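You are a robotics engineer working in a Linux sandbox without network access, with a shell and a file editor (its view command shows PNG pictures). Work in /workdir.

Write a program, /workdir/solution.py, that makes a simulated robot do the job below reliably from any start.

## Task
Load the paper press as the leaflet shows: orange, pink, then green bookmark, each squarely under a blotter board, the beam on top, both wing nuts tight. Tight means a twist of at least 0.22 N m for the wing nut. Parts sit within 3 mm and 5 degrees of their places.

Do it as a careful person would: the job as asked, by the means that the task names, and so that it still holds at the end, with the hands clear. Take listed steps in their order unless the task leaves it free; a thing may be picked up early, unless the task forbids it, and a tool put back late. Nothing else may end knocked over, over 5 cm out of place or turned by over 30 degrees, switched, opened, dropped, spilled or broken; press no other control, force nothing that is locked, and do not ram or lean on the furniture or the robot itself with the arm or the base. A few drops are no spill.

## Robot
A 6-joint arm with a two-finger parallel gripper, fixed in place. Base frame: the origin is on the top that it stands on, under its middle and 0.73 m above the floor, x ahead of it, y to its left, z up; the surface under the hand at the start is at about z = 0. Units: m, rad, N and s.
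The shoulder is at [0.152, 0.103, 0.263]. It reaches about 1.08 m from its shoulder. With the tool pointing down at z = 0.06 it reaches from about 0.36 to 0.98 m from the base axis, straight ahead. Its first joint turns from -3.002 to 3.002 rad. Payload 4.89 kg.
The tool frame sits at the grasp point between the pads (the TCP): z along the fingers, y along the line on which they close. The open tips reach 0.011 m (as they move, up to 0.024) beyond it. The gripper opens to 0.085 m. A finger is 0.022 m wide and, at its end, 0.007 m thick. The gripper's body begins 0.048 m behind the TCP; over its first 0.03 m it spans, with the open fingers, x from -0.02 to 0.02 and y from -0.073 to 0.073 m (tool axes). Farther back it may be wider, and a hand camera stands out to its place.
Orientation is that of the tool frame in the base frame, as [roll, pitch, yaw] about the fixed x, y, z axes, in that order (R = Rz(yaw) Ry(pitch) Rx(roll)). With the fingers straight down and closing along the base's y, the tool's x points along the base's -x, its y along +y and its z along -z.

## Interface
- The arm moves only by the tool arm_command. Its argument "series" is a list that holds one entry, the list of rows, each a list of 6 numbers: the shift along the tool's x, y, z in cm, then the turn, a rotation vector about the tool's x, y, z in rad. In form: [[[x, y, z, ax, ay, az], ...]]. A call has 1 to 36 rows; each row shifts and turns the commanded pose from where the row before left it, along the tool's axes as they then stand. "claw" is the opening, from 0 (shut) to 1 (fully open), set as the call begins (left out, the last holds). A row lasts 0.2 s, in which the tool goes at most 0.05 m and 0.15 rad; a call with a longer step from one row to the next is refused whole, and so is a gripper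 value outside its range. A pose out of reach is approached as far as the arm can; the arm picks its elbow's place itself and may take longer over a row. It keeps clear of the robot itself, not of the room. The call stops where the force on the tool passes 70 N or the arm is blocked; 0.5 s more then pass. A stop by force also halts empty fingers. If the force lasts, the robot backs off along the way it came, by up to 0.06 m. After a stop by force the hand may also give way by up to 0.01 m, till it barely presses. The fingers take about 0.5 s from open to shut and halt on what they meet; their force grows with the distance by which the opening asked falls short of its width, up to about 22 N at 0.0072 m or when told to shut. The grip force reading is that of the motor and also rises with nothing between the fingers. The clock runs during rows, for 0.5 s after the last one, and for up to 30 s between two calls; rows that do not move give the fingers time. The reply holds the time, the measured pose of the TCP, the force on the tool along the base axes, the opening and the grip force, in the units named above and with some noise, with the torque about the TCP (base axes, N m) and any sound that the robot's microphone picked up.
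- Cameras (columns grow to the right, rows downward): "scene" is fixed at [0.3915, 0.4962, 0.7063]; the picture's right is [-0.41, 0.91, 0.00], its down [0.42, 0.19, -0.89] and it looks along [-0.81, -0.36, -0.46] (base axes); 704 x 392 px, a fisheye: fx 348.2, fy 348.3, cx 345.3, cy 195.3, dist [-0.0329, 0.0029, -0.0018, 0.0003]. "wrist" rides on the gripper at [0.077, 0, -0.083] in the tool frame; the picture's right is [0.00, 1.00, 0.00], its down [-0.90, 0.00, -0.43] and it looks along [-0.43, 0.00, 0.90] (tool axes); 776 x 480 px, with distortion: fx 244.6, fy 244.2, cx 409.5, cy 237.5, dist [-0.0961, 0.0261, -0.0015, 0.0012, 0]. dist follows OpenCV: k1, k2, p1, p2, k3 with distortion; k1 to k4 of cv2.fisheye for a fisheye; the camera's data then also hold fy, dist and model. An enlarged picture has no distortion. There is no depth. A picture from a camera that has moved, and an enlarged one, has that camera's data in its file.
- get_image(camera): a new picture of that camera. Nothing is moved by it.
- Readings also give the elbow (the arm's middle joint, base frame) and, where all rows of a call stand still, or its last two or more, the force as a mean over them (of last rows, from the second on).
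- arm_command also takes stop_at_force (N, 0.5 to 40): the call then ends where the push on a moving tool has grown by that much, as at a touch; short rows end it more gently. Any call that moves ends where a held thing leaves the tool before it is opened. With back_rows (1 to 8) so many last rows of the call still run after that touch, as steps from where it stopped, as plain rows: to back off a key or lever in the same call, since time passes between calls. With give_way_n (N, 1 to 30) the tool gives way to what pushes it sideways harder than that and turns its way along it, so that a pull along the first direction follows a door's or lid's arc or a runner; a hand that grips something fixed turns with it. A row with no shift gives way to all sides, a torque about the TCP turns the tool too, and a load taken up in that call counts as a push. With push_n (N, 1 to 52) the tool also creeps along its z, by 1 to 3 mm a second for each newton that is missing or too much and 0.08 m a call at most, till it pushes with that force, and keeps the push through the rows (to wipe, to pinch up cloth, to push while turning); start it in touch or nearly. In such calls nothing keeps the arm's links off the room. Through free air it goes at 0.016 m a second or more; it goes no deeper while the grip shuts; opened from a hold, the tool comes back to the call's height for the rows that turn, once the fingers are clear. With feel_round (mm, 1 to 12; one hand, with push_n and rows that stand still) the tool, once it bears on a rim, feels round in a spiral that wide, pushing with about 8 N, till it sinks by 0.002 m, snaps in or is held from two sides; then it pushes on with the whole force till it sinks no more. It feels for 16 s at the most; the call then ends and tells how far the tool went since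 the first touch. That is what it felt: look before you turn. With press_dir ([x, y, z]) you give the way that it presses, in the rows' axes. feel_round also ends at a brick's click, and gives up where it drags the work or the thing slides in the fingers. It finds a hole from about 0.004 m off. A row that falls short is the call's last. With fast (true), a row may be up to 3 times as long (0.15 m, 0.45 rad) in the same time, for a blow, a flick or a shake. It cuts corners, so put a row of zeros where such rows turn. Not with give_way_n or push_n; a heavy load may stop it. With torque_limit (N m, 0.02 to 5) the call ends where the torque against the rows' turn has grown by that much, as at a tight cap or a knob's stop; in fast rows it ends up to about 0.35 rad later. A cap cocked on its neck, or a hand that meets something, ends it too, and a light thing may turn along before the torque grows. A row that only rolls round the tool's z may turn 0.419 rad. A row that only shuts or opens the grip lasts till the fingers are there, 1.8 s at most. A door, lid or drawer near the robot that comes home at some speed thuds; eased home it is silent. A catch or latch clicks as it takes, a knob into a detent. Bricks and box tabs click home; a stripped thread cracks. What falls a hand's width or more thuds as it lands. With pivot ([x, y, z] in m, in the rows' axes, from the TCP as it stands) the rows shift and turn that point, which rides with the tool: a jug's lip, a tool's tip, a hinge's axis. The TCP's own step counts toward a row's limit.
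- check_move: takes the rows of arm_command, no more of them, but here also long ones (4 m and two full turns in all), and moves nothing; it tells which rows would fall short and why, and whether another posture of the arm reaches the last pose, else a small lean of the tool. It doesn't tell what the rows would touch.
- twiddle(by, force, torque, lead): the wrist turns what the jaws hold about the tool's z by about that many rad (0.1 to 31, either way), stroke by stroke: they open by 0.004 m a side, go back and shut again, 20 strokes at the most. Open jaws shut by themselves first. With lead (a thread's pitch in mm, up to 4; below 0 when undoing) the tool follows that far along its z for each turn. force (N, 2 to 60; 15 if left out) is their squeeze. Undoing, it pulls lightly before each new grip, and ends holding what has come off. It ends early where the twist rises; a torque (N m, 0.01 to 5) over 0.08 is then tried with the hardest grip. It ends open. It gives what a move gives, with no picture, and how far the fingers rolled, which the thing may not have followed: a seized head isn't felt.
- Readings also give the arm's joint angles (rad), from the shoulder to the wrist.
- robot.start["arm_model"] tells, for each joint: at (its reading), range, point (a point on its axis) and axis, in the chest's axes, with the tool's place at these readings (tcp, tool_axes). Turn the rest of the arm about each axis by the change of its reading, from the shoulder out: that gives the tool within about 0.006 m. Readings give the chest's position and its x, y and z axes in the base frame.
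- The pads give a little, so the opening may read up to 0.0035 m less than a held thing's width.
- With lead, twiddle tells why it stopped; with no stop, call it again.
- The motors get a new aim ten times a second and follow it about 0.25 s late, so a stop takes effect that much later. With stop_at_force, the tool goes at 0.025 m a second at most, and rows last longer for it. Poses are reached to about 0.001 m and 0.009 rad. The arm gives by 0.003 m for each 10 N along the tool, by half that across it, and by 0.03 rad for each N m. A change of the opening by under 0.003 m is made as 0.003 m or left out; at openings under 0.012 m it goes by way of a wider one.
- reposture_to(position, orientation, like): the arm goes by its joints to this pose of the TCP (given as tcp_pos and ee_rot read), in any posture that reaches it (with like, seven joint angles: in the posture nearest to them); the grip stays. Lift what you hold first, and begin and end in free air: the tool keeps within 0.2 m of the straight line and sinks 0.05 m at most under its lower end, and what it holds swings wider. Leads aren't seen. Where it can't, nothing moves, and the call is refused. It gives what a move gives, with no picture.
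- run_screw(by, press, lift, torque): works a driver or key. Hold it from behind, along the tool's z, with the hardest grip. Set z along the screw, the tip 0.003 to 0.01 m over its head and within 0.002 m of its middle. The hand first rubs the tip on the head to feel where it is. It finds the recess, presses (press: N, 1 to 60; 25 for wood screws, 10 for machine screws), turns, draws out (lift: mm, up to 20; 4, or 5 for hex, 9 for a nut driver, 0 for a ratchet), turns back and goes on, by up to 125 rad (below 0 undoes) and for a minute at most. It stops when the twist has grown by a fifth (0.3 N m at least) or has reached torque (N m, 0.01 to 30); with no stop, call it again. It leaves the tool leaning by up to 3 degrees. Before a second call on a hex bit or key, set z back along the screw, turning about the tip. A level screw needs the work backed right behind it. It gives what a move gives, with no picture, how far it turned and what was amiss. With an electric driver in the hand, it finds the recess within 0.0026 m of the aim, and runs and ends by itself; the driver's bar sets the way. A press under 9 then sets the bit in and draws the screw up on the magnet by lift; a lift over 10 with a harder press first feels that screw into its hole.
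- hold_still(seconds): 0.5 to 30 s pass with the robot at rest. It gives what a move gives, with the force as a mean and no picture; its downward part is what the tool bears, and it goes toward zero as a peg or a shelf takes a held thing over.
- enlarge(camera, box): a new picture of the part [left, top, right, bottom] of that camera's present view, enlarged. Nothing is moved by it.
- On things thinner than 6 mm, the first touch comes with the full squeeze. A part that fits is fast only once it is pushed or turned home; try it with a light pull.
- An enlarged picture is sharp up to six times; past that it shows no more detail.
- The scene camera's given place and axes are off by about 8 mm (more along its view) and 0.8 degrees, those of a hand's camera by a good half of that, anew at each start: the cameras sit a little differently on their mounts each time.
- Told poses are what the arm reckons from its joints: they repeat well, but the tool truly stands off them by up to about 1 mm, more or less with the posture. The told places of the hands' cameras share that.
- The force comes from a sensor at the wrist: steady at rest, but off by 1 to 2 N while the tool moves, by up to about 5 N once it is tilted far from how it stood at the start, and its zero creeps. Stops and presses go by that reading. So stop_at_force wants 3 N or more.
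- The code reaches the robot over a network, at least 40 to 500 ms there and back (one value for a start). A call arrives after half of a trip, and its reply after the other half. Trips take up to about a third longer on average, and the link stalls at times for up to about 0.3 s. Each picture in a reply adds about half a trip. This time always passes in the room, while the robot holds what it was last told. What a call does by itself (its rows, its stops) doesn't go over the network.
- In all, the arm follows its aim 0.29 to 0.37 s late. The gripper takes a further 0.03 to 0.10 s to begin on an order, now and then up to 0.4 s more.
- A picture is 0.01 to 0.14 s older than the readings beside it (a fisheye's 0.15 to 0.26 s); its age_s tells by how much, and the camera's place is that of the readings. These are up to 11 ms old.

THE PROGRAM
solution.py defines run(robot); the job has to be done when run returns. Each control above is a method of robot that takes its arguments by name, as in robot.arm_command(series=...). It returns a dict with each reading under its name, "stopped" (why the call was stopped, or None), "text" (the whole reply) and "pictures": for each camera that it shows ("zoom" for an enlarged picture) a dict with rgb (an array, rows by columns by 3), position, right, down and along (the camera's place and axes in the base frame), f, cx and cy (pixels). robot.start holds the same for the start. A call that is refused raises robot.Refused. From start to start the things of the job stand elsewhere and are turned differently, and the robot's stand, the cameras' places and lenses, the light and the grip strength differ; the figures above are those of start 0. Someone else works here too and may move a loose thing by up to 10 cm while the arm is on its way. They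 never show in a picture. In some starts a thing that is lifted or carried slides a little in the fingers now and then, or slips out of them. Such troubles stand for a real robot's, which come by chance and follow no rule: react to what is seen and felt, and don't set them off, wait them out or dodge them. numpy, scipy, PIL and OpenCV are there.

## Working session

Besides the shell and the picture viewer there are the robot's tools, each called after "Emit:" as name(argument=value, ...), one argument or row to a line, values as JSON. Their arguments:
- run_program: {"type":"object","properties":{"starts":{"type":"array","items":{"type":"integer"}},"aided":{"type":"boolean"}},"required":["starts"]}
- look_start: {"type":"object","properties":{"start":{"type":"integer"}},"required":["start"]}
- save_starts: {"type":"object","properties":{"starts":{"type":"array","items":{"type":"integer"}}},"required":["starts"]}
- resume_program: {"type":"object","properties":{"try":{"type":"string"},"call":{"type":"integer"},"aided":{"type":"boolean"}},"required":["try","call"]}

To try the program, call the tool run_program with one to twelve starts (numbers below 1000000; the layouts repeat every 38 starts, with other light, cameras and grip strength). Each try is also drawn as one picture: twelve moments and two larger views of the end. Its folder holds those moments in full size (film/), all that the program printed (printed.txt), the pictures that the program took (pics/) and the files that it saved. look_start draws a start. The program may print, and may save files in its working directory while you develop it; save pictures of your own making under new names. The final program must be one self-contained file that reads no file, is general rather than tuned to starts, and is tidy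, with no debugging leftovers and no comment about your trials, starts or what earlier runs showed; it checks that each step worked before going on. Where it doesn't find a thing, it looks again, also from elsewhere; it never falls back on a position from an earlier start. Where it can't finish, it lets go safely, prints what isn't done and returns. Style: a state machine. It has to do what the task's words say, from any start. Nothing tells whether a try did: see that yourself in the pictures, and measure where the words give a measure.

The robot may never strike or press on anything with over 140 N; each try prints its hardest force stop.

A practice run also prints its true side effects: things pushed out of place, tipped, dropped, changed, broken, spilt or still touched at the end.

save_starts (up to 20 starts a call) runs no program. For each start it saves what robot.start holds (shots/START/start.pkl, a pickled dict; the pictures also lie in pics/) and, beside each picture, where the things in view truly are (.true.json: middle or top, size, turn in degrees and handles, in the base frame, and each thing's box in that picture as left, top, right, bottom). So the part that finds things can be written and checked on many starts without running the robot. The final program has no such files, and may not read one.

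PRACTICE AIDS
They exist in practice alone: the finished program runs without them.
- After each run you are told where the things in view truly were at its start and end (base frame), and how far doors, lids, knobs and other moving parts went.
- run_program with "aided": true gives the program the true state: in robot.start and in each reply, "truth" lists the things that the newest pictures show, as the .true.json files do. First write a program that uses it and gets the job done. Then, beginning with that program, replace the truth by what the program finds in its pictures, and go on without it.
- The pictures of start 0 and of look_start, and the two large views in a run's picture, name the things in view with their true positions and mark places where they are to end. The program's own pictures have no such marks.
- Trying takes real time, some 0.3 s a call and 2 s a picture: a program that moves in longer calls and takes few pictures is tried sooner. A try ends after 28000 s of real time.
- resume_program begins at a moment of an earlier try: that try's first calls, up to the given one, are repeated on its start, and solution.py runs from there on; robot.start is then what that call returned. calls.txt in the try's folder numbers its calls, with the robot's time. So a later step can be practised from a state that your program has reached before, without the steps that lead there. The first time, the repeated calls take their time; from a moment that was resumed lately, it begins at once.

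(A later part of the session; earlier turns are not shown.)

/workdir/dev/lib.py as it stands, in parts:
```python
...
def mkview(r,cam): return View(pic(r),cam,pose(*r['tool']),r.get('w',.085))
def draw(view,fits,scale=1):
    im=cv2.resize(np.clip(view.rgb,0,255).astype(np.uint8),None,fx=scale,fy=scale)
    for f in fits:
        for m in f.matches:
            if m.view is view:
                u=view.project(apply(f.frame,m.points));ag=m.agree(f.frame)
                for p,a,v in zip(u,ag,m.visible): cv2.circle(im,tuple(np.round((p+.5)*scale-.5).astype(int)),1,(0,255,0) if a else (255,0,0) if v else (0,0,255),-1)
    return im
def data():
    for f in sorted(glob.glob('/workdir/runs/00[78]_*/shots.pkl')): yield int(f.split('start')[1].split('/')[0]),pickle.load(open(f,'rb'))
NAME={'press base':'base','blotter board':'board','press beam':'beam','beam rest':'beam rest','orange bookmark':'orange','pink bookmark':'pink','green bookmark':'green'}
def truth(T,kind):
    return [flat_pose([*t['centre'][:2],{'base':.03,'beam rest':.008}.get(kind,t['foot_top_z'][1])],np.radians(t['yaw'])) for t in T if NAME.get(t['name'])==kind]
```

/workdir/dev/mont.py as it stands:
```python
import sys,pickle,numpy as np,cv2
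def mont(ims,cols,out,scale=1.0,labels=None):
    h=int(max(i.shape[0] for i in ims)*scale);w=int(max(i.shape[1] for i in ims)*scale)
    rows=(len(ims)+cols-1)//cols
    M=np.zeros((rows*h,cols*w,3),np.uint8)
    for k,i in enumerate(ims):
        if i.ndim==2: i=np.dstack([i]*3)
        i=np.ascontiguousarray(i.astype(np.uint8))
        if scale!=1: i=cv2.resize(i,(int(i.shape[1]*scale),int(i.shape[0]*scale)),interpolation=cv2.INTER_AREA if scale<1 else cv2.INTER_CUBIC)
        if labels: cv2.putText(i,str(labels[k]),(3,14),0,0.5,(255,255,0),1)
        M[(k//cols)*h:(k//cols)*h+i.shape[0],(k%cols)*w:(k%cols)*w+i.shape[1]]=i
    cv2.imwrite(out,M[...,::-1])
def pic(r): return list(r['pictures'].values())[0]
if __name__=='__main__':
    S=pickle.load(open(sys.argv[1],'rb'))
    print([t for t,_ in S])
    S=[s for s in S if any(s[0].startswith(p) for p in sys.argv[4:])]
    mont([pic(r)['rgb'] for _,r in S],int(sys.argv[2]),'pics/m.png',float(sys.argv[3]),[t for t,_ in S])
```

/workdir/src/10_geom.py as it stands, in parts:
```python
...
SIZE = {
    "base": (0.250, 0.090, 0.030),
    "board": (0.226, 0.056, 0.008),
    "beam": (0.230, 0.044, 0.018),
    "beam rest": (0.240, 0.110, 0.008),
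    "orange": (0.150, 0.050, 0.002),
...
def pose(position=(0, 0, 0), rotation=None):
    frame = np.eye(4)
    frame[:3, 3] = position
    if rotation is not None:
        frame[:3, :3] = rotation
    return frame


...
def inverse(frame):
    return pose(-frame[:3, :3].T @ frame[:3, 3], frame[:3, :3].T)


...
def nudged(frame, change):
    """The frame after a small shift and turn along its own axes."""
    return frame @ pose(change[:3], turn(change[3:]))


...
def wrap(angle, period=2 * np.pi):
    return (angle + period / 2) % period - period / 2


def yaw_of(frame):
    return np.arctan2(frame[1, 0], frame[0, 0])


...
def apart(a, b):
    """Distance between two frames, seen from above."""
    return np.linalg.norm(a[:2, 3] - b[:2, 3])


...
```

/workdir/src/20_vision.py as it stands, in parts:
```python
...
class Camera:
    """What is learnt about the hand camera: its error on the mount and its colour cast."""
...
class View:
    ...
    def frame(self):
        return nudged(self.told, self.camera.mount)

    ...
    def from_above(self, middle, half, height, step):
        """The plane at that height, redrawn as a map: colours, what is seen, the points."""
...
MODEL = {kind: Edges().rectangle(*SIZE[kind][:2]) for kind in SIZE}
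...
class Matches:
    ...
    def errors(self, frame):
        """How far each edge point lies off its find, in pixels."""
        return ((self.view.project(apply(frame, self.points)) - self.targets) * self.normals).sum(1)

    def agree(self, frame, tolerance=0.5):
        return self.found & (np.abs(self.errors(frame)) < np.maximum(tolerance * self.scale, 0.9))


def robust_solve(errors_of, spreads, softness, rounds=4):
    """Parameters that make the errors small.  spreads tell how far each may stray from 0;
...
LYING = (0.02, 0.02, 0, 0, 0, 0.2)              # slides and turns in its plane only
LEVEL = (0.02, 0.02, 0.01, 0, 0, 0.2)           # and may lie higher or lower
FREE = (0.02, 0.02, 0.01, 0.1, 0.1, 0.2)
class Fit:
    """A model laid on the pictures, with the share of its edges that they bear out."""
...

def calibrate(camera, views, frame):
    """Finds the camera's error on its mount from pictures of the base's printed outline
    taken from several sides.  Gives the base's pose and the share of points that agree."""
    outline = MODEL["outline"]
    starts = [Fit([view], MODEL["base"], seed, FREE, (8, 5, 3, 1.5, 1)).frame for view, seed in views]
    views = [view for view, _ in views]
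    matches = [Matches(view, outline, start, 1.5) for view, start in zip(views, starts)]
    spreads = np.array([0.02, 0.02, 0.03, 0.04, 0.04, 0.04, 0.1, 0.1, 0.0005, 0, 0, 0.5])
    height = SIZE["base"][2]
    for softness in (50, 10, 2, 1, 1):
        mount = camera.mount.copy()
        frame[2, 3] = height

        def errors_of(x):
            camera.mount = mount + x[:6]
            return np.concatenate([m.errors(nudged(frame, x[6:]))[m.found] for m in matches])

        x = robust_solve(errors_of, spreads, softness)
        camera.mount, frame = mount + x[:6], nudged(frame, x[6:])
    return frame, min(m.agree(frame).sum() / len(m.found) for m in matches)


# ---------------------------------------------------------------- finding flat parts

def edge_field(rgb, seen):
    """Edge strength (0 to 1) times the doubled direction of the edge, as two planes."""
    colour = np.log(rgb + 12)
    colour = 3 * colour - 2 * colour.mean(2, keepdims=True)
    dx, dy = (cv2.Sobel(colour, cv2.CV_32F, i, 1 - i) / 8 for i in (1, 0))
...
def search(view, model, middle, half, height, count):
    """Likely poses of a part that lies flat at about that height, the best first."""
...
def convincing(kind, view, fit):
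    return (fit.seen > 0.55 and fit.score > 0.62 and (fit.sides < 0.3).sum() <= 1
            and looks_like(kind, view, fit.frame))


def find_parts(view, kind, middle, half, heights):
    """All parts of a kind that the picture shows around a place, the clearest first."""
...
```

Emit:
run_program(
  starts=[11,14,19,23,25,28,2,12],
  aided=true,
)

```text
start 11: the program ran to its end; ended at 58 s after 39 calls; force stops 0; side effects: none; picture: runs/012_start11/film.png
truly, at the start (base frame, m): press base middle [0.256, -0.44, 0.046], turned -89.0 degrees; orange bookmark middle [0.294, -0.173, 0.017], turned -95.0 degrees; blotter board middle [0.219, -0.728, 0.02], turned -86.0 degrees; pink bookmark middle [0.376, -0.181, 0.017], turned -95.0 degrees; blotter board middle [0.301, -0.722, 0.02], turned -86.0 degrees; green bookmark middle [0.212, -0.166, 0.017], turned -95.0 degrees; blotter board middle [0.383, -0.716, 0.02], turned -86.0 degrees; press beam middle [0.419, -0.428, 0.017], turned -87.0 degrees; wing nut middle [0.135, -0.447, 0.009], turned 53.0 degrees; wing nut middle [0.07, -0.492, 0.009], turned -33.0 degrees; beam rest middle [0.389, -0.429, 0.008], turned -87.0 degrees; bookmark rest middle [0.294, -0.173, 0.008], turned -95.0 degrees
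truly, at the end (base frame, m): press base middle [0.256, -0.44, 0.046], turned -89.0 degrees; orange bookmark middle [0.294, -0.173, 0.017], turned -95.0 degrees; blotter board middle [0.219, -0.728, 0.02], turned -86.0 degrees; pink bookmark middle [0.376, -0.181, 0.017], turned -95.0 degrees; blotter board middle [0.301, -0.722, 0.02], turned -86.0 degrees; green bookmark middle [0.212, -0.166, 0.017], turned -95.0 degrees; blotter board middle [0.383, -0.716, 0.02], turned -86.0 degrees; press beam middle [0.419, -0.428, 0.017], turned -87.0 degrees; wing nut middle [0.135, -0.447, 0.009], turned 53.0 degrees; wing nut middle [0.07, -0.492, 0.009], turned -33.0 degrees; beam rest middle [0.389, -0.429, 0.008], turned -87.0 degrees; blotter rest middle [0.301, -0.722, 0.008], turned -86.0 degrees; bookmark rest middle [0.294, -0.173, 0.008], turned -95.0 degrees

start 14: the program ran to its end; ended at 54 s after 39 calls; force stops 0; side effects: none; picture: runs/012_start14/film.png
truly, at the start (base frame, m): press base middle [0.245, -0.598, 0.046], turned -89.0 degrees; orange bookmark middle [0.309, -0.336, 0.017], turned -94.0 degrees; blotter board middle [0.212, -0.873, 0.02], turned -95.0 degrees; pink bookmark middle [0.39, -0.342, 0.017], turned -94.0 degrees; blotter board middle [0.294, -0.88, 0.02], turned -95.0 degrees; green bookmark middle [0.227, -0.33, 0.017], turned -94.0 degrees; blotter board middle [0.375, -0.886, 0.02], turned -95.0 degrees; press beam middle [0.415, -0.58, 0.017], turned -90.0 degrees; wing nut middle [0.352, -0.552, 0.017], turned 70.0 degrees; wing nut middle [0.357, -0.63, 0.019], turned -90.0 degrees; bookmark rest middle [0.309, -0.336, 0.008], turned -94.0 degrees; press leaflet middle [0.564,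 -0.57, 0.133], turned -92.0 degrees; orange t-shirt middle [0.301, 0.003, 0.036], its own corners (two of the hem, then the upper outer ends) [[0.305, -0.076, 0.005], [0.297, -0.004, 0.005], [0.399, 0.052, 0.005], [0.224, -0.052, 0.005]], the middle of its top edge [0.324, 0.087, 0.009], 21% lying open; shirt basket middle [0.31, 0.0, 0.043], turned 0.0 degrees; beam rest middle [0.385, -0.58, 0.008], turned -90.0 degrees
truly, at the end (base frame, m): press base middle [0.245, -0.598, 0.046], turned -89.0 degrees; blotter board middle [0.212, -0.873, 0.02], turned -95.0 degrees; pink bookmark middle [0.39, -0.342, 0.017], turned -94.0 degrees; blotter board middle [0.294, -0.88, 0.02], turned -95.0 degrees; blotter board middle [0.375, -0.886, 0.02], turned -95.0 degrees; press beam middle [0.415, -0.58, 0.017], turned -90.0 degrees; wing nut middle [0.352, -0.552, 0.017], turned 70.0 degrees; wing nut middle [0.357, -0.63, 0.019], turned -90.0 degrees; beam rest middle [0.385, -0.58, 0.008], turned -90.0 degrees; press leaflet middle [0.564, -0.57, 0.133], turned -92.0 degrees; bookmark rest middle [0.309, -0.336, 0.008], turned -94.0 degrees; blotter rest middle [0.294, -0.88, 0.008], turned -95.0 degrees

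start 19: the program ran to its end; ended at 57 s after 39 calls; force stops 0; side effects: none; picture: runs/012_start19/film.png
truly, at the start (base frame, m): press base middle [0.245, -0.53, 0.046], turned -90.0 degrees; orange bookmark middle [0.297, -0.274, 0.017], turned -99.0 degrees; blotter board middle [0.234, -0.825, 0.02], turned -93.0 degrees; pink bookmark middle [0.378, -0.287, 0.017], turned -99.0 degrees; blotter board middle [0.316, -0.829, 0.02], turned -93.0 degrees; green bookmark middle [0.216, -0.261, 0.017], turned -99.0 degrees; blotter board middle [0.398, -0.833, 0.02], turned -93.0 degrees; press beam middle [0.415, -0.53, 0.017], turned -90.0 degrees; wing nut middle [0.34, -0.396, 0.011], turned -19.0 degrees; wing nut middle [0.358, -0.557, 0.017], turned 69.0 degrees; beam rest middle [0.385, -0.53, 0.008], turned -90.0 degrees; press leaflet middle [0.564, -0.547, 0.133], turned -89.0 degrees; bookmark rest middle [0.297, -0.274, 0.008], turned -99.0 degrees
truly, at the end (base frame, m): press base middle [0.245, -0.53, 0.046], turned -90.0 degrees; orange bookmark middle [0.297, -0.274, 0.017], turned -99.0 degrees; blotter board middle [0.234, -0.825, 0.02], turned -93.0 degrees; pink bookmark middle [0.378, -0.287, 0.017], turned -99.0 degrees; blotter board middle [0.316, -0.829, 0.02], turned -93.0 degrees; green bookmark middle [0.216, -0.261, 0.017], turned -99.0 degrees; blotter board middle [0.398, -0.833, 0.02], turned -93.0 degrees; press beam middle [0.415, -0.53, 0.017], turned -90.0 degrees; wing nut middle [0.34, -0.396, 0.011], turned -19.0 degrees; wing nut middle [0.358, -0.557, 0.017], turned 69.0 degrees; beam rest middle [0.385, -0.53, 0.008], turned -90.0 degrees; press leaflet middle [0.564, -0.547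, 0.133], turned -89.0 degrees; bookmark rest middle [0.297, -0.274, 0.008], turned -99.0 degrees; blotter rest middle [0.316, -0.829, 0.008], turned -93.0 degrees

start 23: the program ran to its end; ended at 52 s after 39 calls; force stops 0; side effects: none; picture: runs/012_start23/film.png
truly, at the start (base frame, m): press base middle [0.245, -0.53, 0.046], turned -90.0 degrees; orange bookmark middle [0.319, -0.275, 0.017], turned -85.0 degrees; blotter board middle [0.22, -0.831, 0.02], turned -88.0 degrees; pink bookmark middle [0.401, -0.268, 0.017], turned -85.0 degrees; blotter board middle [0.302, -0.827, 0.02], turned -88.0 degrees; green bookmark middle [0.237, -0.282, 0.017], turned -85.0 degrees; blotter board middle [0.384, -0.824, 0.02], turned -88.0 degrees; press beam middle [0.416, -0.555, 0.017], turned -88.0 degrees; wing nut middle [0.343, -0.626, 0.017], turned 80.0 degrees; wing nut middle [0.328, -0.414, 0.009], turned -26.0 degrees; bookmark rest middle [0.319, -0.275, 0.008], turned -85.0 degrees; beam rest middle [0.386, -0.556, 0.008], turned -88.0 degrees
truly, at the end (base frame, m): press base middle [0.245, -0.53, 0.046], turned -90.0 degrees; orange bookmark middle [0.319, -0.275, 0.017], turned -85.0 degrees; blotter board middle [0.22, -0.831, 0.02], turned -88.0 degrees; pink bookmark middle [0.401, -0.268, 0.017], turned -85.0 degrees; blotter board middle [0.302, -0.827, 0.02], turned -88.0 degrees; green bookmark middle [0.237, -0.282, 0.017], turned -85.0 degrees; blotter board middle [0.384, -0.824, 0.02], turned -88.0 degrees; press beam middle [0.416, -0.555, 0.017], turned -88.0 degrees; wing nut middle [0.343, -0.626, 0.017], turned 80.0 degrees; wing nut middle [0.328, -0.414, 0.009], turned -26.0 degrees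; bookmark rest middle [0.319, -0.275, 0.008], turned -85.0 degrees; beam rest middle [0.386, -0.556, 0.008], turned -88.0 degrees; press leaflet middle [0.568, -0.535, 0.133], turned -88.0 degrees; shirt basket middle [0.31, 0.05, 0.043], turned 0.0 degrees

start 25: the program ran to its end; ended at 68 s after 39 calls; force stops 0; side effects: none; picture: runs/012_start25/film.png
truly, at the start (base frame, m): press base middle [0.25, -0.553, 0.046], turned -95.0 degrees; orange bookmark middle [0.298, -0.286, 0.017], turned -88.0 degrees; blotter board middle [0.208, -0.815, 0.02], turned -91.0 degrees; pink bookmark middle [0.38, -0.283, 0.017], turned -88.0 degrees; blotter board middle [0.29, -0.817, 0.02], turned -91.0 degrees; green bookmark middle [0.216, -0.289, 0.017], turned -88.0 degrees; blotter board middle [0.372, -0.819, 0.02], turned -91.0 degrees; press beam middle [0.415, -0.53, 0.017], turned -90.0 degrees; wing nut middle [0.367, -0.4, 0.009], turned 86.0 degrees; wing nut middle [0.337, -0.488, 0.017], turned 72.0 degrees
truly, at the end (base frame, m): press base middle [0.25, -0.553, 0.046], turned -95.0 degrees; orange bookmark middle [0.298, -0.286, 0.017], turned -88.0 degrees; blotter board middle [0.208, -0.815, 0.02], turned -91.0 degrees; pink bookmark middle [0.38, -0.283, 0.017], turned -88.0 degrees; blotter board middle [0.29, -0.817, 0.02], turned -91.0 degrees; green bookmark middle [0.216, -0.289, 0.017], turned -88.0 degrees; blotter board middle [0.372, -0.819, 0.02], turned -91.0 degrees; press beam middle [0.415, -0.53, 0.017], turned -90.0 degrees; wing nut middle [0.367, -0.4, 0.009], turned 86.0 degrees; wing nut middle [0.337, -0.488, 0.017], turned 72.0 degrees; beam rest middle [0.385, -0.53, 0.008],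 turned -90.0 degrees; bookmark rest middle [0.298, -0.286, 0.008], turned -88.0 degrees; press leaflet middle [0.556, -0.536, 0.133], turned -90.0 degrees; blotter rest middle [0.29, -0.817, 0.008], turned -91.0 degrees

start 28: the program ran to its end; ended at 53 s after 39 calls; force stops 0; side effects: none; picture: runs/012_start28/film.png
truly, at the start (base frame, m): press base middle [0.245, -0.58, 0.046], turned -90.0 degrees; orange bookmark middle [0.317, -0.32, 0.017], turned -98.0 degrees; blotter board middle [0.234, -0.861, 0.02], turned -83.0 degrees; pink bookmark middle [0.398, -0.331, 0.017], turned -98.0 degrees; blotter board middle [0.315, -0.851, 0.02], turned -83.0 degrees; green bookmark middle [0.235, -0.309, 0.017], turned -98.0 degrees; blotter board middle [0.396, -0.841, 0.02], turned -83.0 degrees; press beam middle [0.415, -0.58, 0.017], turned -90.0 degrees; wing nut middle [0.144, -0.535, 0.009], turned -141.0 degrees; wing nut middle [0.313, -0.676, 0.008], turned -120.0 degrees; press leaflet middle [0.57, -0.588, 0.133], turned -91.0 degrees; beam rest middle [0.385, -0.58, 0.008], turned -90.0 degrees; bookmark rest middle [0.317, -0.32, 0.008], turned -98.0 degrees
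truly, at the end (base frame, m): press base middle [0.245, -0.58, 0.046], turned -90.0 degrees; blotter board middle [0.234, -0.861, 0.02], turned -83.0 degrees; blotter board middle [0.315, -0.851, 0.02], turned -83.0 degrees; green bookmark middle [0.235, -0.309, 0.017], turned -98.0 degrees; blotter board middle [0.396, -0.841, 0.02], turned -83.0 degrees; press beam middle [0.415, -0.58, 0.017], turned -90.0 degrees; wing nut middle [0.144, -0.535, 0.009], turned -141.0 degrees; wing nut middle [0.313, -0.676, 0.008], turned -120.0 degrees; beam rest middle [0.385, -0.58, 0.008], turned -90.0 degrees; blotter rest middle [0.315, -0.851, 0.008], turned -83.0 degrees; press leaflet middle [0.57, -0.588, 0.133], turned -91.0 degrees; bookmark rest middle [0.317, -0.32, 0.008], turned -98.0 degrees

start 2: the program ran to its end; ended at 58 s after 39 calls; force stops 0; side effects: none; picture: runs/012_start2/film.png
truly, at the start (base frame, m): press base middle [0.245, -0.53, 0.046], turned -90.0 degrees; orange bookmark middle [0.292, -0.28, 0.017], turned -91.0 degrees; blotter board middle [0.215, -0.817, 0.02], turned -83.0 degrees; pink bookmark middle [0.374, -0.281, 0.017], turned -91.0 degrees; blotter board middle [0.296, -0.808, 0.02], turned -83.0 degrees; green bookmark middle [0.21, -0.278, 0.017], turned -91.0 degrees; blotter board middle [0.378, -0.798, 0.02], turned -83.0 degrees; press beam middle [0.415, -0.53, 0.017], turned -90.0 degrees; wing nut middle [0.333, -0.402, 0.009], turned 52.0 degrees; wing nut middle [0.302, -0.628, 0.009], turned 91.0 degrees; bookmark rest middle [0.292, -0.28, 0.008], turned -91.0 degrees; press leaflet middle [0.56, -0.551, 0.133], turned -91.0 degrees; beam rest middle [0.385, -0.53, 0.008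], turned -90.0 degrees; orange t-shirt middle [0.301, 0.053, 0.036], its own corners (two of the hem, then the upper outer ends) [[0.305, -0.026, 0.005], [0.297, 0.046, 0.005], [0.399, 0.102, 0.005], [0.224, -0.002, 0.005]], the middle of its top edge [0.324, 0.137, 0.009], 21% lying open; shirt basket middle [0.31, 0.05, 0.043], turned 0.0 degrees
truly, at the end (base frame, m): press base middle [0.245, -0.53, 0.046], turned -90.0 degrees; orange bookmark middle [0.292, -0.28, 0.017], turned -91.0 degrees; blotter board middle [0.215, -0.817, 0.02], turned -83.0 degrees; pink bookmark middle [0.374, -0.281, 0.017], turned -91.0 degrees; blotter board middle [0.296, -0.808, 0.02], turned -83.0 degrees; green bookmark middle [0.21, -0.278, 0.017], turned -91.0 degrees; blotter board middle [0.378, -0.798, 0.02], turned -83.0 degrees; press beam middle [0.415, -0.53, 0.017], turned -90.0 degrees; wing nut middle [0.302, -0.628, 0.009], turned 91.0 degrees; beam rest middle [0.385, -0.53, 0.008], turned -90.0 degrees; blotter rest middle [0.296, -0.808, 0.008], turned -83.0 degrees; press leaflet middle [0.56, -0.551, 0.133], turned -91.0 degrees; bookmark rest middle [0.292, -0.28, 0.008], turned -91.0 degrees

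start 12: the program ran to its end; ended at 57 s after 39 calls; force stops 0; side effects: none; picture: runs/012_start12/film.png
truly, at the start (base frame, m): press base middle [0.245, -0.43, 0.046], turned -90.0 degrees; orange bookmark middle [0.29, -0.186, 0.017], turned -86.0 degrees; blotter board middle [0.245, -0.715, 0.02], turned -89.0 degrees; pink bookmark middle [0.372, -0.181, 0.017], turned -86.0 degrees; blotter board middle [0.327, -0.714, 0.02], turned -89.0 degrees; green bookmark middle [0.208, -0.191, 0.017], turned -86.0 degrees; blotter board middle [0.409, -0.713, 0.02], turned -89.0 degrees; press beam middle [0.415, -0.43, 0.017], turned -90.0 degrees; wing nut middle [0.113, -0.503, 0.009], turned 173.0 degrees; wing nut middle [0.337, -0.57, 0.011], turned -174.0 degrees; press leaflet middle [0.565, -0.413, 0.133], turned -90.0 degrees; bookmark rest middle [0.29, -0.186, 0.008], turned -86.0 degrees; beam rest middle [0.385, -0.43, 0.008], turned -90.0 degrees
truly, at the end (base frame, m): press base middle [0.245, -0.43, 0.046], turned -90.0 degrees; orange bookmark middle [0.29, -0.186, 0.017], turned -86.0 degrees; blotter board middle [0.245, -0.715, 0.02], turned -89.0 degrees; pink bookmark middle [0.372, -0.181, 0.017], turned -86.0 degrees; blotter board middle [0.327, -0.714, 0.02], turned -89.0 degrees; green bookmark middle [0.208, -0.191, 0.017], turned -86.0 degrees; blotter board middle [0.409, -0.713, 0.02], turned -89.0 degrees; press beam middle [0.415, -0.43, 0.017], turned -90.0 degrees; wing nut middle [0.113, -0.503, 0.009], turned 173.0 degrees; wing nut middle [0.337, -0.57, 0.011], turned -174.0 degrees; beam rest middle [0.385, -0.43, 0.008], turned -90.0 degrees; blotter rest middle [0.327, -0.714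, 0.008], turned -89.0 degrees; press leaflet middle [0.565, -0.413, 0.133], turned -90.0 degrees; bookmark rest middle [0.29, -0.186, 0.008], turned -86.0 degrees
```

```bash
cd /workdir && sed -i 's#runs/00\[78\]_\*/shots.pkl#runs/012_*/shots.pkl#' dev/lib.py && cat > dev/t_cal.py <<'E'
exec(open('/workdir/dev/lib.py').read())
out={};ims=[]
for s,S in data():
    cam=Camera(); T=S[0][1]['truth']; t0=time.time()
    top=mkview(S[0][1],cam)
    rgb,seen,_=top.from_above(np.array([.15,-.55]),(.3,.4),0,.004); c=np.median(np.log(rgb[seen]+8)-np.log(rgb[seen]+8).mean(1,keepdims=True),0); cam.cast=c.astype(np.float32)
    v=mkview(S[1][1],cam)
    F=find_parts(v,'base',[.2,-.55],(.25,.25),[.03])
    B=truth(T,'base')[0]
    V=[mkview(r,cam) for t,r in S if t=='cal']
    seeds=[find_parts(w,'base',F[0].frame[:3,3],.03,[.03]) for w in V]
    print(s,[round(f.score,2) for f in F],[[round(f.score,2) for f in q] for q in seeds])
    pairs=[(w,q[0].frame) for w,q in zip(V,seeds) if q]
    fr,sc=calibrate(cam,pairs,F[0].frame.copy())
    print('   ',cam.mount[:3]*1e3,np.degrees(cam.mount[3:]),(fr[:3,3]-B[:3,3])*1e3,round(np.degrees(wrap(yaw_of(fr)-yaw_of(B),np.pi)),2),round(sc,2),round(time.time()-t0,1))
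    R=[]
    for w in V:
        f=Fit([w],MODEL['base'],fr,LEVEL); e=inverse(fr)@f.frame; g=Fit([w],MODEL['press'],fr,LYING); h=inverse(fr)@g.frame
        R.append([*(e[:3,3]*1e3),np.degrees(yaw_of(e)),f.score,*(h[:2,3]*1e3),np.degrees(yaw_of(h)),g.score])
        if s==19: ims.append(draw(w,[f,g]))
    if s in (11,14,19):print(np.array(R))
    else: print('   ',np.abs(R).max(0))
    out[s]=(cam.mount,cam.cast,fr)
pickle.dump(out,open('/workdir/dev/cal.pkl','wb'))
mont(ims,2,'pics/m.png')
E
python dev/t_cal.py
```

```text
11 [np.float64(0.83)] [[np.float64(0.99)], [], [np.float64(0.99)], [np.float64(0.81)], [np.float64(1.0)], [np.float64(0.99)]]
    [-2.88 -0.47 -1.34] [ 0.32 -0.05 -0.01] [-1.02  1.31 -0.46] -0.37 0.94 4.5
[[-0.47  0.26 -0.24  0.02  0.99 -0.52  0.16  0.04  0.96]
 [-0.   -0.24 -0.14  0.    0.78 -0.09 -0.76 -0.22  0.6 ]
 [-0.02  0.05 -0.18 -0.05  0.98  0.07 -0.02 -0.07  0.98]
 [ 0.03 -0.07 -0.24  0.01  0.8  -0.    0.2   0.01  0.72]
 [-0.03  0.01  0.17 -0.07  1.   -0.07  0.13 -0.07  0.96]
 [-0.06  0.07  0.07  0.01  1.   -0.11  0.18  0.06  0.95]]
12 [np.float64(0.84), np.float64(0.66)] [[np.float64(1.0)], [np.float64(0.91), np.float64(0.75)], [np.float64(0.97)], [np.float64(0.84)], [np.float64(1.0)], [np.float64(1.0)]]
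    [-0.01  0.05  0.71] [0.15 0.22 0.23] [-0.66 -2.09 -0.2 ] 0.09 0.91 4.8
    [0.82 0.86 1.93 0.16 1.   0.57 0.53 0.19 0.99]
14 [np.float64(0.89)] [[np.float64(0.99)], [np.float64(0.81)], [np.float64(0.99)], [np.float64(0.88)], [np.float64(0.93)], [np.float64(0.95)]]
    [-2.27  2.13  5.72] [-0.42  0.3   0.02] [-0.69  0.37 -0.45] -0.38 0.97 4.7
[[-0.14 -0.18  0.39  0.03  0.99 -0.19 -0.1   0.03  0.99]
 [-0.18  0.27  0.14 -0.01  0.92 -0.38  0.56  0.25  0.91]
 [ 0.1  -0.08  0.02 -0.04  0.99  0.17 -0.06 -0.06  0.98]
 [ 0.09  0.08 -0.04 -0.2   0.89  0.16  0.45 -0.08  0.92]
 [ 0.01  0.03  0.28 -0.06  1.    0.05 -0.08 -0.04  0.76]
 [-0.32  0.19  0.1   0.07  1.   -0.32  0.2   0.18  0.88]]
19 [np.float64(0.83), np.float64(0.65)] [[np.float64(0.89)], [np.float64(0.83)], [np.float64(0.99)], [np.float64(0.76)], [np.float64(0.89)], []]
    [ 2.29  1.56 -3.85] [-0.63 -0.29 -0.2 ] [-0.18  1.37 -0.38] 0.08 1.0 4.6
[[-0.16  0.08 -0.13 -0.03  0.99 -0.14  0.01 -0.03  0.99]
 [-0.27  0.16  0.13  0.07  0.8  -0.43  0.6   0.15  0.81]
 [ 0.09 -0.1   0.19 -0.04  0.98  0.07 -0.09 -0.03  0.99]
 [-0.12 -0.03 -0.13  0.13  0.8  -0.12 -0.19  0.19  0.65]
 [-0.09  0.06  0.31 -0.    0.99 -0.18  0.29 -0.08  0.84]
 [-0.03  0.16  0.32 -0.05  1.   -0.21  0.34 -0.02  0.9 ]]
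2 [np.float64(0.85)] [[np.float64(0.95)], [], [np.float64(1.0)], [np.float64(0.74)], [np.float64(0.99)], [np.float64(0.99)]]
    [-1.89  4.43 -2.65] [-0.21 -0.01 -0.92] [ 0.5   0.01 -0.14] -0.04 0.92 5.0
    [0.27 0.26 0.44 0.06 0.99 0.38 0.82 0.17 0.99]
23 [np.float64(0.98)] [[np.float64(1.0)], [], [np.float64(0.98)], [np.float64(0.77)], [np.float64(1.0)], [np.float64(1.0)]]
    [ 2.24 -1.45 -0.04] [-0.18 -0.08 -0.5 ] [-0.62  0.55  0.1 ] -0.0 0.97 4.8
    [0.19 0.18 0.47 0.1  1.   0.28 0.36 0.27 1.  ]
25 [np.float64(0.95)] [[np.float64(0.95)], [np.float64(0.77)], [np.float64(0.98)], [np.float64(0.76)], [np.float64(1.0)], [np.float64(1.0)]]
    [ 5.01  4.36 -3.68] [-0.3  -0.21  0.19] [-1.14  0.23 -0.29] 0.37 0.94 4.9
    [0.2  0.07 0.38 0.05 1.   0.36 0.54 0.34 0.98]
28 [np.float64(1.0), np.float64(0.71)] [[np.float64(0.96), np.float64(0.76)], [np.float64(0.84)], [np.float64(0.91)], [np.float64(0.86)], [np.float64(1.0)], [np.float64(0.97)]]
    [-3.07 -2.24  5.65] [-0.43 -0.22 -0.23] [ 0.96 -0.52 -0.36] -0.01 0.94 5.0
    [0.24 0.17 0.36 0.05 1.   0.37 0.52 0.15 1.  ]
```

View /workdir/pics/m.png

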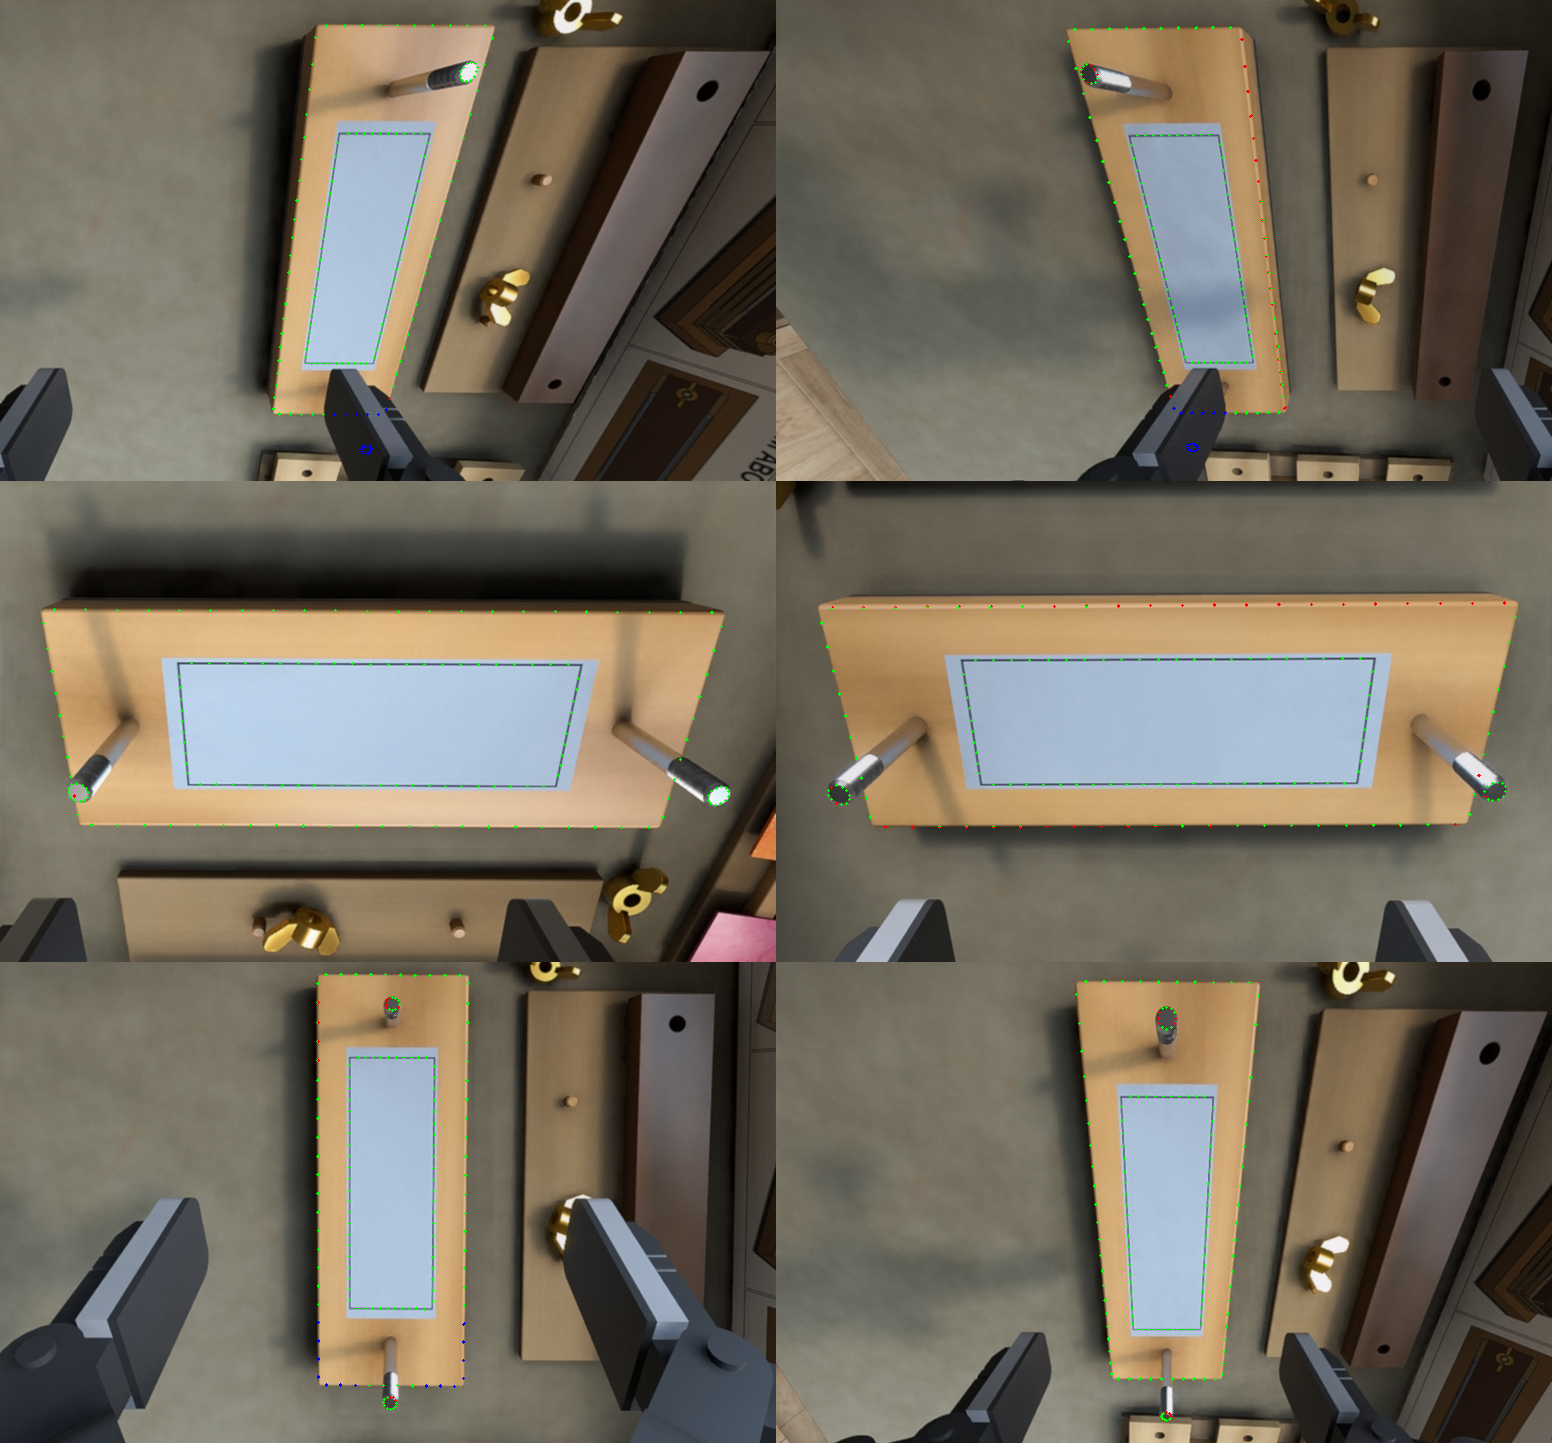

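```bash
cd /workdir && python - <<'E'
p='/workdir/src/20_vision.py'
s=open(p).read()
a=s.index('def calibrate('); b=s.index('# ---------------------------------------------------------------- finding flat parts')
s=s[:a].rstrip('\n')+'\n\n\n'+s[b:]
s+='''

def calibrate(camera, views, frame):
    """Finds the camera's error on its mount from pictures of the base's printed outline taken
    from several sides.  Gives the base's pose, or None where the pictures disagree."""
    matches, height = [], SIZE["base"][2]
    for view in views:
        seeds = search(view, MODEL["base"], frame[:3, 3], 0.03, height, 4)
        seeds = [Fit([view], MODEL["base"], seed, FREE, (8, 5, 3)).frame for seed in seeds]
        best = max((Fit([view], MODEL["outline"], seed, FREE, (3, 1.5, 1)) for seed in seeds),
                   key=lambda fit: fit.score)
        if best.score > 0.8 and best.seen > 0.8 and best.sides.min() > 0.5:
            matches += best.matches
    if len(matches) < len(views) - 1:
        return None
    spreads = np.array([0.02, 0.02, 0.03, 0.04, 0.04, 0.04, 0.1, 0.1, 0.0005, 0, 0, 0.5])
    for softness in (50, 10, 2, 1, 1):
        mount = camera.mount.copy()
        frame = pose((*frame[:2, 3], height), frame[:3, :3])

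        def errors_of(x):
            camera.mount = mount + x[:6]
            return np.concatenate([m.errors(nudged(frame, x[6:]))[m.found] for m in matches])

        x = robust_solve(errors_of, spreads, softness)
        camera.mount, frame = mount + x[:6], nudged(frame, x[6:])
    return frame if all(m.agree(frame, 0.8).mean() > 0.7 for m in matches) else None
'''
open(p,'w').write(s)
E
cat > dev/t_cal.py <<'E'
exec(open('/workdir/dev/lib.py').read())
out={};ims=[]
for s,S in data():
    cam=Camera(); T=S[0][1]['truth']; t0=time.time()
    top=mkview(S[0][1],cam)
    rgb,seen,_=top.from_above(np.array([.15,-.55]),(.3,.4),0,.004); c=np.median(np.log(rgb[seen]+8)-np.log(rgb[seen]+8).mean(1,keepdims=True),0); cam.cast=c.astype(np.float32)
    v=mkview(S[1][1],cam)
    F=find_parts(v,'base',[.2,-.55],(.25,.25),[.03])
    B=truth(T,'base')[0]
    V=[mkview(r,cam) for t,r in S if t=='cal']
    fr=calibrate(cam,V,F[0].frame.copy())
    print(s,cam.mount[:3]*1e3,np.degrees(cam.mount[3:]),(fr[:3,3]-B[:3,3])*1e3,round(np.degrees(wrap(yaw_of(fr)-yaw_of(B),np.pi)),2),round(time.time()-t0,1))
    R=[]
    for w in V:
        f=Fit([w],MODEL['outline'],fr,LEVEL,(2,1.5,1)); e=inverse(fr)@f.frame; g=Fit([w],MODEL['press'],fr,LYING); h=inverse(fr)@g.frame
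        R.append([*(e[:3,3]*1e3),np.degrees(yaw_of(e)),f.score,*(h[:2,3]*1e3),np.degrees(yaw_of(h)),g.score])
    if s in (12,):print(np.array(R))
    out[s]=(cam.mount,cam.cast,fr)
    def err(f,k):
        t=min(truth(T,k),key=lambda t:apart(t,f.frame)); return '%.1f,%.1f,%.1f %.1f s%.2f'%(*((f.frame-t)[:3,3]*1e3),np.degrees(wrap(yaw_of(f.frame)-yaw_of(t),np.pi)),f.score)
    O=[mkview(r,cam) for t,r in S if t=='over']
    for k,vi,h in (('orange',1,.018),('pink',1,.018),('green',1,.018),('board',2,.024),('beam',0,.026),('beam rest',0,.008)):
        t0=time.time();F=find_parts(O[vi],k,[.22,-.53+[0,.28,-.28][vi]],(.25,.2),[h])
        line='   %-9s %.1fs '%(k,time.time()-t0)+' | '.join(err(f,k) for f in F)
        C=[mkview(r,cam) for t,r in S if t==k]
        if C:
            f=Fit(C,MODEL[k],truth(T,k)[0],LEVEL); line+='   CLOSE '+err(f,k)+' '+str(convincing(k,C[0],f))
            if s in (14,19): ims.append(draw(C[0],[f]))
        print(line)
pickle.dump(out,open('/workdir/dev/cal.pkl','wb'))
mont(ims,3,'pics/m.png',.66)
E
python dev/t_cal.py
```

```text
11 [-2.95 -0.72 -1.22] [ 0.27 -0.03  0.04] [-1.02  1.29 -0.48] -0.42 3.6
   orange    0.8s -0.4,-0.4,2.6 -0.3 s1.00   CLOSE -1.2,1.1,-0.8 -0.3 s1.00 True
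   pink      0.8s -1.2,0.3,2.3 -0.3 s1.00   CLOSE -1.5,1.4,-0.6 -0.2 s1.00 True
   green     0.9s 0.3,0.4,2.3 -0.2 s1.00   CLOSE -0.7,1.7,-0.8 -0.2 s1.00 True
   board     1.1s -1.0,0.9,-1.9 -0.1 s0.89 | -0.9,1.2,-2.2 -0.0 s0.89 | -0.8,1.6,-2.3 0.0 s0.80   CLOSE -0.8,1.8,-1.1 -0.1 s1.00 True
   beam      0.6s -0.8,1.8,-1.1 -0.2 s1.00   CLOSE -1.5,1.1,-0.8 -0.1 s0.99 True
   beam rest 1.0s -0.3,1.7,-2.5 -0.2 s0.92 | -146.2,-16.5,-19.0 -2.4 s0.83 | -90.0,-294.6,-1.8 0.9 s0.73 | -176.9,-308.5,-14.1 1.0 s0.72 | -59.3,-1.1,-3.1 -0.2 s0.64
12 [-0.01  0.04  0.72] [0.15 0.22 0.23] [-0.66 -2.09 -0.2 ] 0.09 3.2
[[-0.28 -0.35  0.44  0.03  1.   -0.57 -0.24  0.01  0.99]
 [-0.09  0.23  0.43  0.03  1.   -0.45 -0.5  -0.06  0.67]
 [-0.05  0.03  0.    0.06  1.    0.18 -0.14  0.05  0.83]
 [ 0.07  0.12  0.26 -0.13  1.    0.27 -0.53 -0.05  0.51]
 [ 0.12 -0.01 -0.53  0.01  1.   -0.05  0.11 -0.09  0.92]
 [ 0.09  0.02  0.51  0.06  1.   -0.27  0.17  0.19  0.84]]
   orange    0.8s -1.5,-3.9,0.0 -0.5 s1.00   CLOSE -0.9,-2.4,0.3 -0.4 s1.00 True
   pink      1.0s -1.7,-3.4,-1.0 -0.4 s1.00   CLOSE -0.6,-2.0,0.6 -0.4 s1.00 True
   green     0.9s -1.3,-3.6,0.3 -0.5 s1.00   CLOSE -1.3,-2.2,0.5 -0.4 s1.00 True
   board     1.3s -1.2,-3.2,1.8 -0.1 s0.98 | -1.3,-2.9,1.2 -0.1 s0.97 | -1.0,-3.4,2.5 -0.2 s0.91   CLOSE -0.4,-2.2,0.3 -0.1 s0.99 True
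   beam      0.7s -0.9,-2.9,-0.9 0.2 s0.97   CLOSE -0.2,-1.9,-0.0 0.1 s0.87 True
   beam rest 1.0s -0.7,-2.8,-2.8 0.2 s0.92 | -59.9,-287.2,6.5 0.8 s0.80 | -46.0,-3.1,-8.8 0.1 s0.73 | -113.5,-8.4,12.5 0.0 s0.73 | -145.9,-299.6,-9.8 0.9 s0.70 | -155.9,16.0,-8.2 -0.0 s0.67 | -113.5,35.3,12.8 0.0 s0.64
14 [-2.27  2.14  5.72] [-0.42  0.31  0.02] [-0.69  0.37 -0.45] -0.38 3.2
   orange    0.7s -0.6,-0.6,4.9 -0.3 s1.00   CLOSE -1.5,0.7,0.0 -0.2 s1.00 False
   pink      0.7s -0.6,-0.6,4.3 -0.3 s1.00   CLOSE -0.7,0.9,-0.0 -0.2 s1.00 True
   green     0.7s 0.1,0.2,3.9 -0.2 s1.00   CLOSE -1.4,0.6,-0.3 -0.2 s1.00 True
   board     1.0s    CLOSE -1.2,0.5,-0.6 0.1 s0.99 True
   beam      0.8s -1.3,0.9,-3.4 -0.2 s0.93   CLOSE -0.7,0.1,-1.2 0.1 s0.91 True
   beam rest 1.0s -1.3,0.8,-4.0 -0.2 s0.88 | -159.8,-43.7,-33.4 0.6 s0.73 | -1.1,44.5,-4.7 -0.2 s0.70 | -159.4,-5.3,-28.2 0.6 s0.69 | -46.5,1.4,-12.2 -0.1 s0.66
19 [ 2.12  1.5  -3.87] [-0.64 -0.26 -0.19] [-0.17  1.35 -0.37] 0.07 3.0
   orange    0.8s 0.8,0.1,2.3 0.1 s1.00   CLOSE 0.3,1.2,-0.0 0.1 s1.00 True
   pink      0.6s 0.3,0.6,2.3 0.1 s1.00   CLOSE 0.3,1.6,-0.2 0.1 s1.00 True
   green     0.8s 1.2,-0.0,1.7 0.2 s1.00   CLOSE 0.2,1.2,-0.4 0.1 s1.00 True
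   board     1.1s 0.5,2.2,-0.6 0.2 s0.82 | 0.0,2.1,-0.3 0.2 s0.74   CLOSE -0.3,1.4,-0.5 0.1 s1.00 True
   beam      0.7s 0.5,1.8,-1.6 0.2 s1.00   CLOSE 0.4,1.3,-0.8 0.2 s0.85 True
   beam rest 0.8s 0.7,1.8,-3.2 0.1 s1.00 | -40.4,1.8,-3.1 0.1 s0.84 | -156.0,-14.1,-20.5 0.2 s0.77 | -156.2,24.3,-21.1 0.1 s0.72 | -113.4,9.9,6.9 -0.1 s0.70
2 [-2.08  3.97 -2.29] [-0.3   0.03 -0.84] [ 0.5   0.03 -0.3 ] -0.1 3.6
   orange    0.8s 0.9,0.1,0.6 -0.1 s1.00   CLOSE 0.2,-0.1,-0.5 -0.0 s1.00 True
   pink      0.8s 0.8,-0.2,0.3 -0.0 s1.00   CLOSE 0.2,-0.4,-0.4 -0.1 s1.00 True
   green     0.8s 1.1,-0.4,0.6 -0.0 s1.00   CLOSE 0.3,-0.7,-0.5 -0.0 s1.00 True
   board     1.1s -0.3,-0.4,-0.9 -0.4 s1.00 | 0.1,0.2,-0.9 -0.4 s0.98 | -0.4,-0.1,-0.8 -0.4 s0.93   CLOSE 0.4,-0.4,-0.6 -0.4 s0.98 True
   beam      0.8s 0.8,0.1,-0.6 -0.1 s0.92   CLOSE 0.7,-0.2,-0.8 -0.0 s0.83 True
   beam rest 0.9s 1.3,0.1,-3.9 -0.1 s0.94 | -44.6,2.1,-10.8 -0.1 s0.81 | -158.0,15.7,-18.3 -0.1 s0.73 | 1.5,49.6,-5.1 -0.2 s0.70 | -157.9,-14.4,-17.6 -0.1 s0.69 | -113.5,-34.2,5.3 0.2 s0.67 | -113.2,-7.7,7.2 0.1 s0.64
23 [ 2.18 -1.6   0.04] [-0.21 -0.06 -0.47] [-0.62  0.54  0.09] -0.03 3.4
   orange    0.6s 0.0,-0.2,2.1 0.1 s1.00   CLOSE -0.4,0.5,-0.1 0.2 s1.00 True
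   pink      0.7s -0.7,0.0,2.4 0.1 s1.00   CLOSE -0.9,1.1,0.1 0.2 s1.00 True
   green     1.1s 0.7,-0.3,1.9 0.1 s1.00   CLOSE 0.3,0.2,-0.2 0.2 s1.00 True
   board     0.6s -1.0,0.6,-0.5 0.5 s0.84 | -1.1,1.1,-0.4 0.5 s0.82   CLOSE -0.9,0.6,0.4 0.5 s0.99 True
   beam      0.9s 0.0,1.1,-0.9 0.1 s0.98   CLOSE -0.2,0.5,-0.3 0.2 s0.90 True
   beam rest 0.7s 0.4,0.8,-2.4 0.1 s0.89 | -159.3,8.9,-27.5 -2.0 s0.64 | -64.8,-0.3,-1.5 -1.6 s0.62
25 [ 5.01  4.35 -3.68] [-0.31 -0.21  0.19] [-1.14  0.23 -0.3 ] 0.37 3.5
   orange    0.8s -1.0,-0.7,2.0 -0.3 s1.00   CLOSE -1.1,0.1,-0.3 -0.3 s1.00 True
   pink      0.8s -1.5,-1.3,1.9 -0.3 s1.00   CLOSE -0.9,-0.1,-0.3 -0.3 s1.00 True
   green     0.8s -0.7,0.0,1.7 -0.3 s1.00   CLOSE -1.0,0.8,-0.1 -0.3 s1.00 True
   board     1.1s -1.6,0.9,0.5 -0.3 s0.82 | -1.9,0.8,0.1 -0.3 s0.80   CLOSE -0.8,0.0,-0.4 -0.3 s0.99 True
   beam      0.8s -0.8,0.2,-2.7 0.0 s1.00   CLOSE -0.4,0.3,-0.8 0.0 s0.79 True
   beam rest 0.9s -0.9,0.3,-3.6 -0.1 s0.94 | -153.5,-5.8,-34.0 -4.7 s0.70 | -154.2,-55.6,-11.5 -4.6 s0.66
28 [-3.06 -2.25  5.65] [-0.43 -0.23 -0.23] [ 0.96 -0.52 -0.36] -0.01 3.6
   orange    0.8s 0.7,-1.4,-0.1 0.2 s1.00   CLOSE 0.4,-0.9,-0.3 0.2 s1.00 True
   pink      0.8s 0.8,-1.4,-0.2 0.2 s1.00   CLOSE 0.7,-1.0,-0.4 0.2 s1.00 True
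   green     0.8s 1.4,-1.1,-0.4 0.2 s1.00   CLOSE 0.9,-0.7,-0.2 0.2 s1.00 True
   board     1.1s 0.3,-1.2,-0.4 0.1 s1.00 | 1.1,-0.9,-0.3 0.1 s1.00 | 0.7,-1.1,-0.4 0.1 s1.00   CLOSE 0.3,-1.0,-0.6 0.1 s0.99 True
   beam      0.8s 1.4,-0.8,-2.2 0.0 s1.00   CLOSE 1.1,-0.6,-1.2 0.1 s0.97 True
   beam rest 1.0s 1.6,-1.2,-3.7 -0.0 s0.88 | -42.4,-0.8,-22.0 0.0 s0.77 | -155.3,10.6,-18.9 -0.0 s0.72 | -154.3,-17.9,-12.6 -0.0 s0.72 | -112.5,6.2,7.1 0.1 s0.70 | -69.5,242.6,-3.1 82.2 s0.67
```

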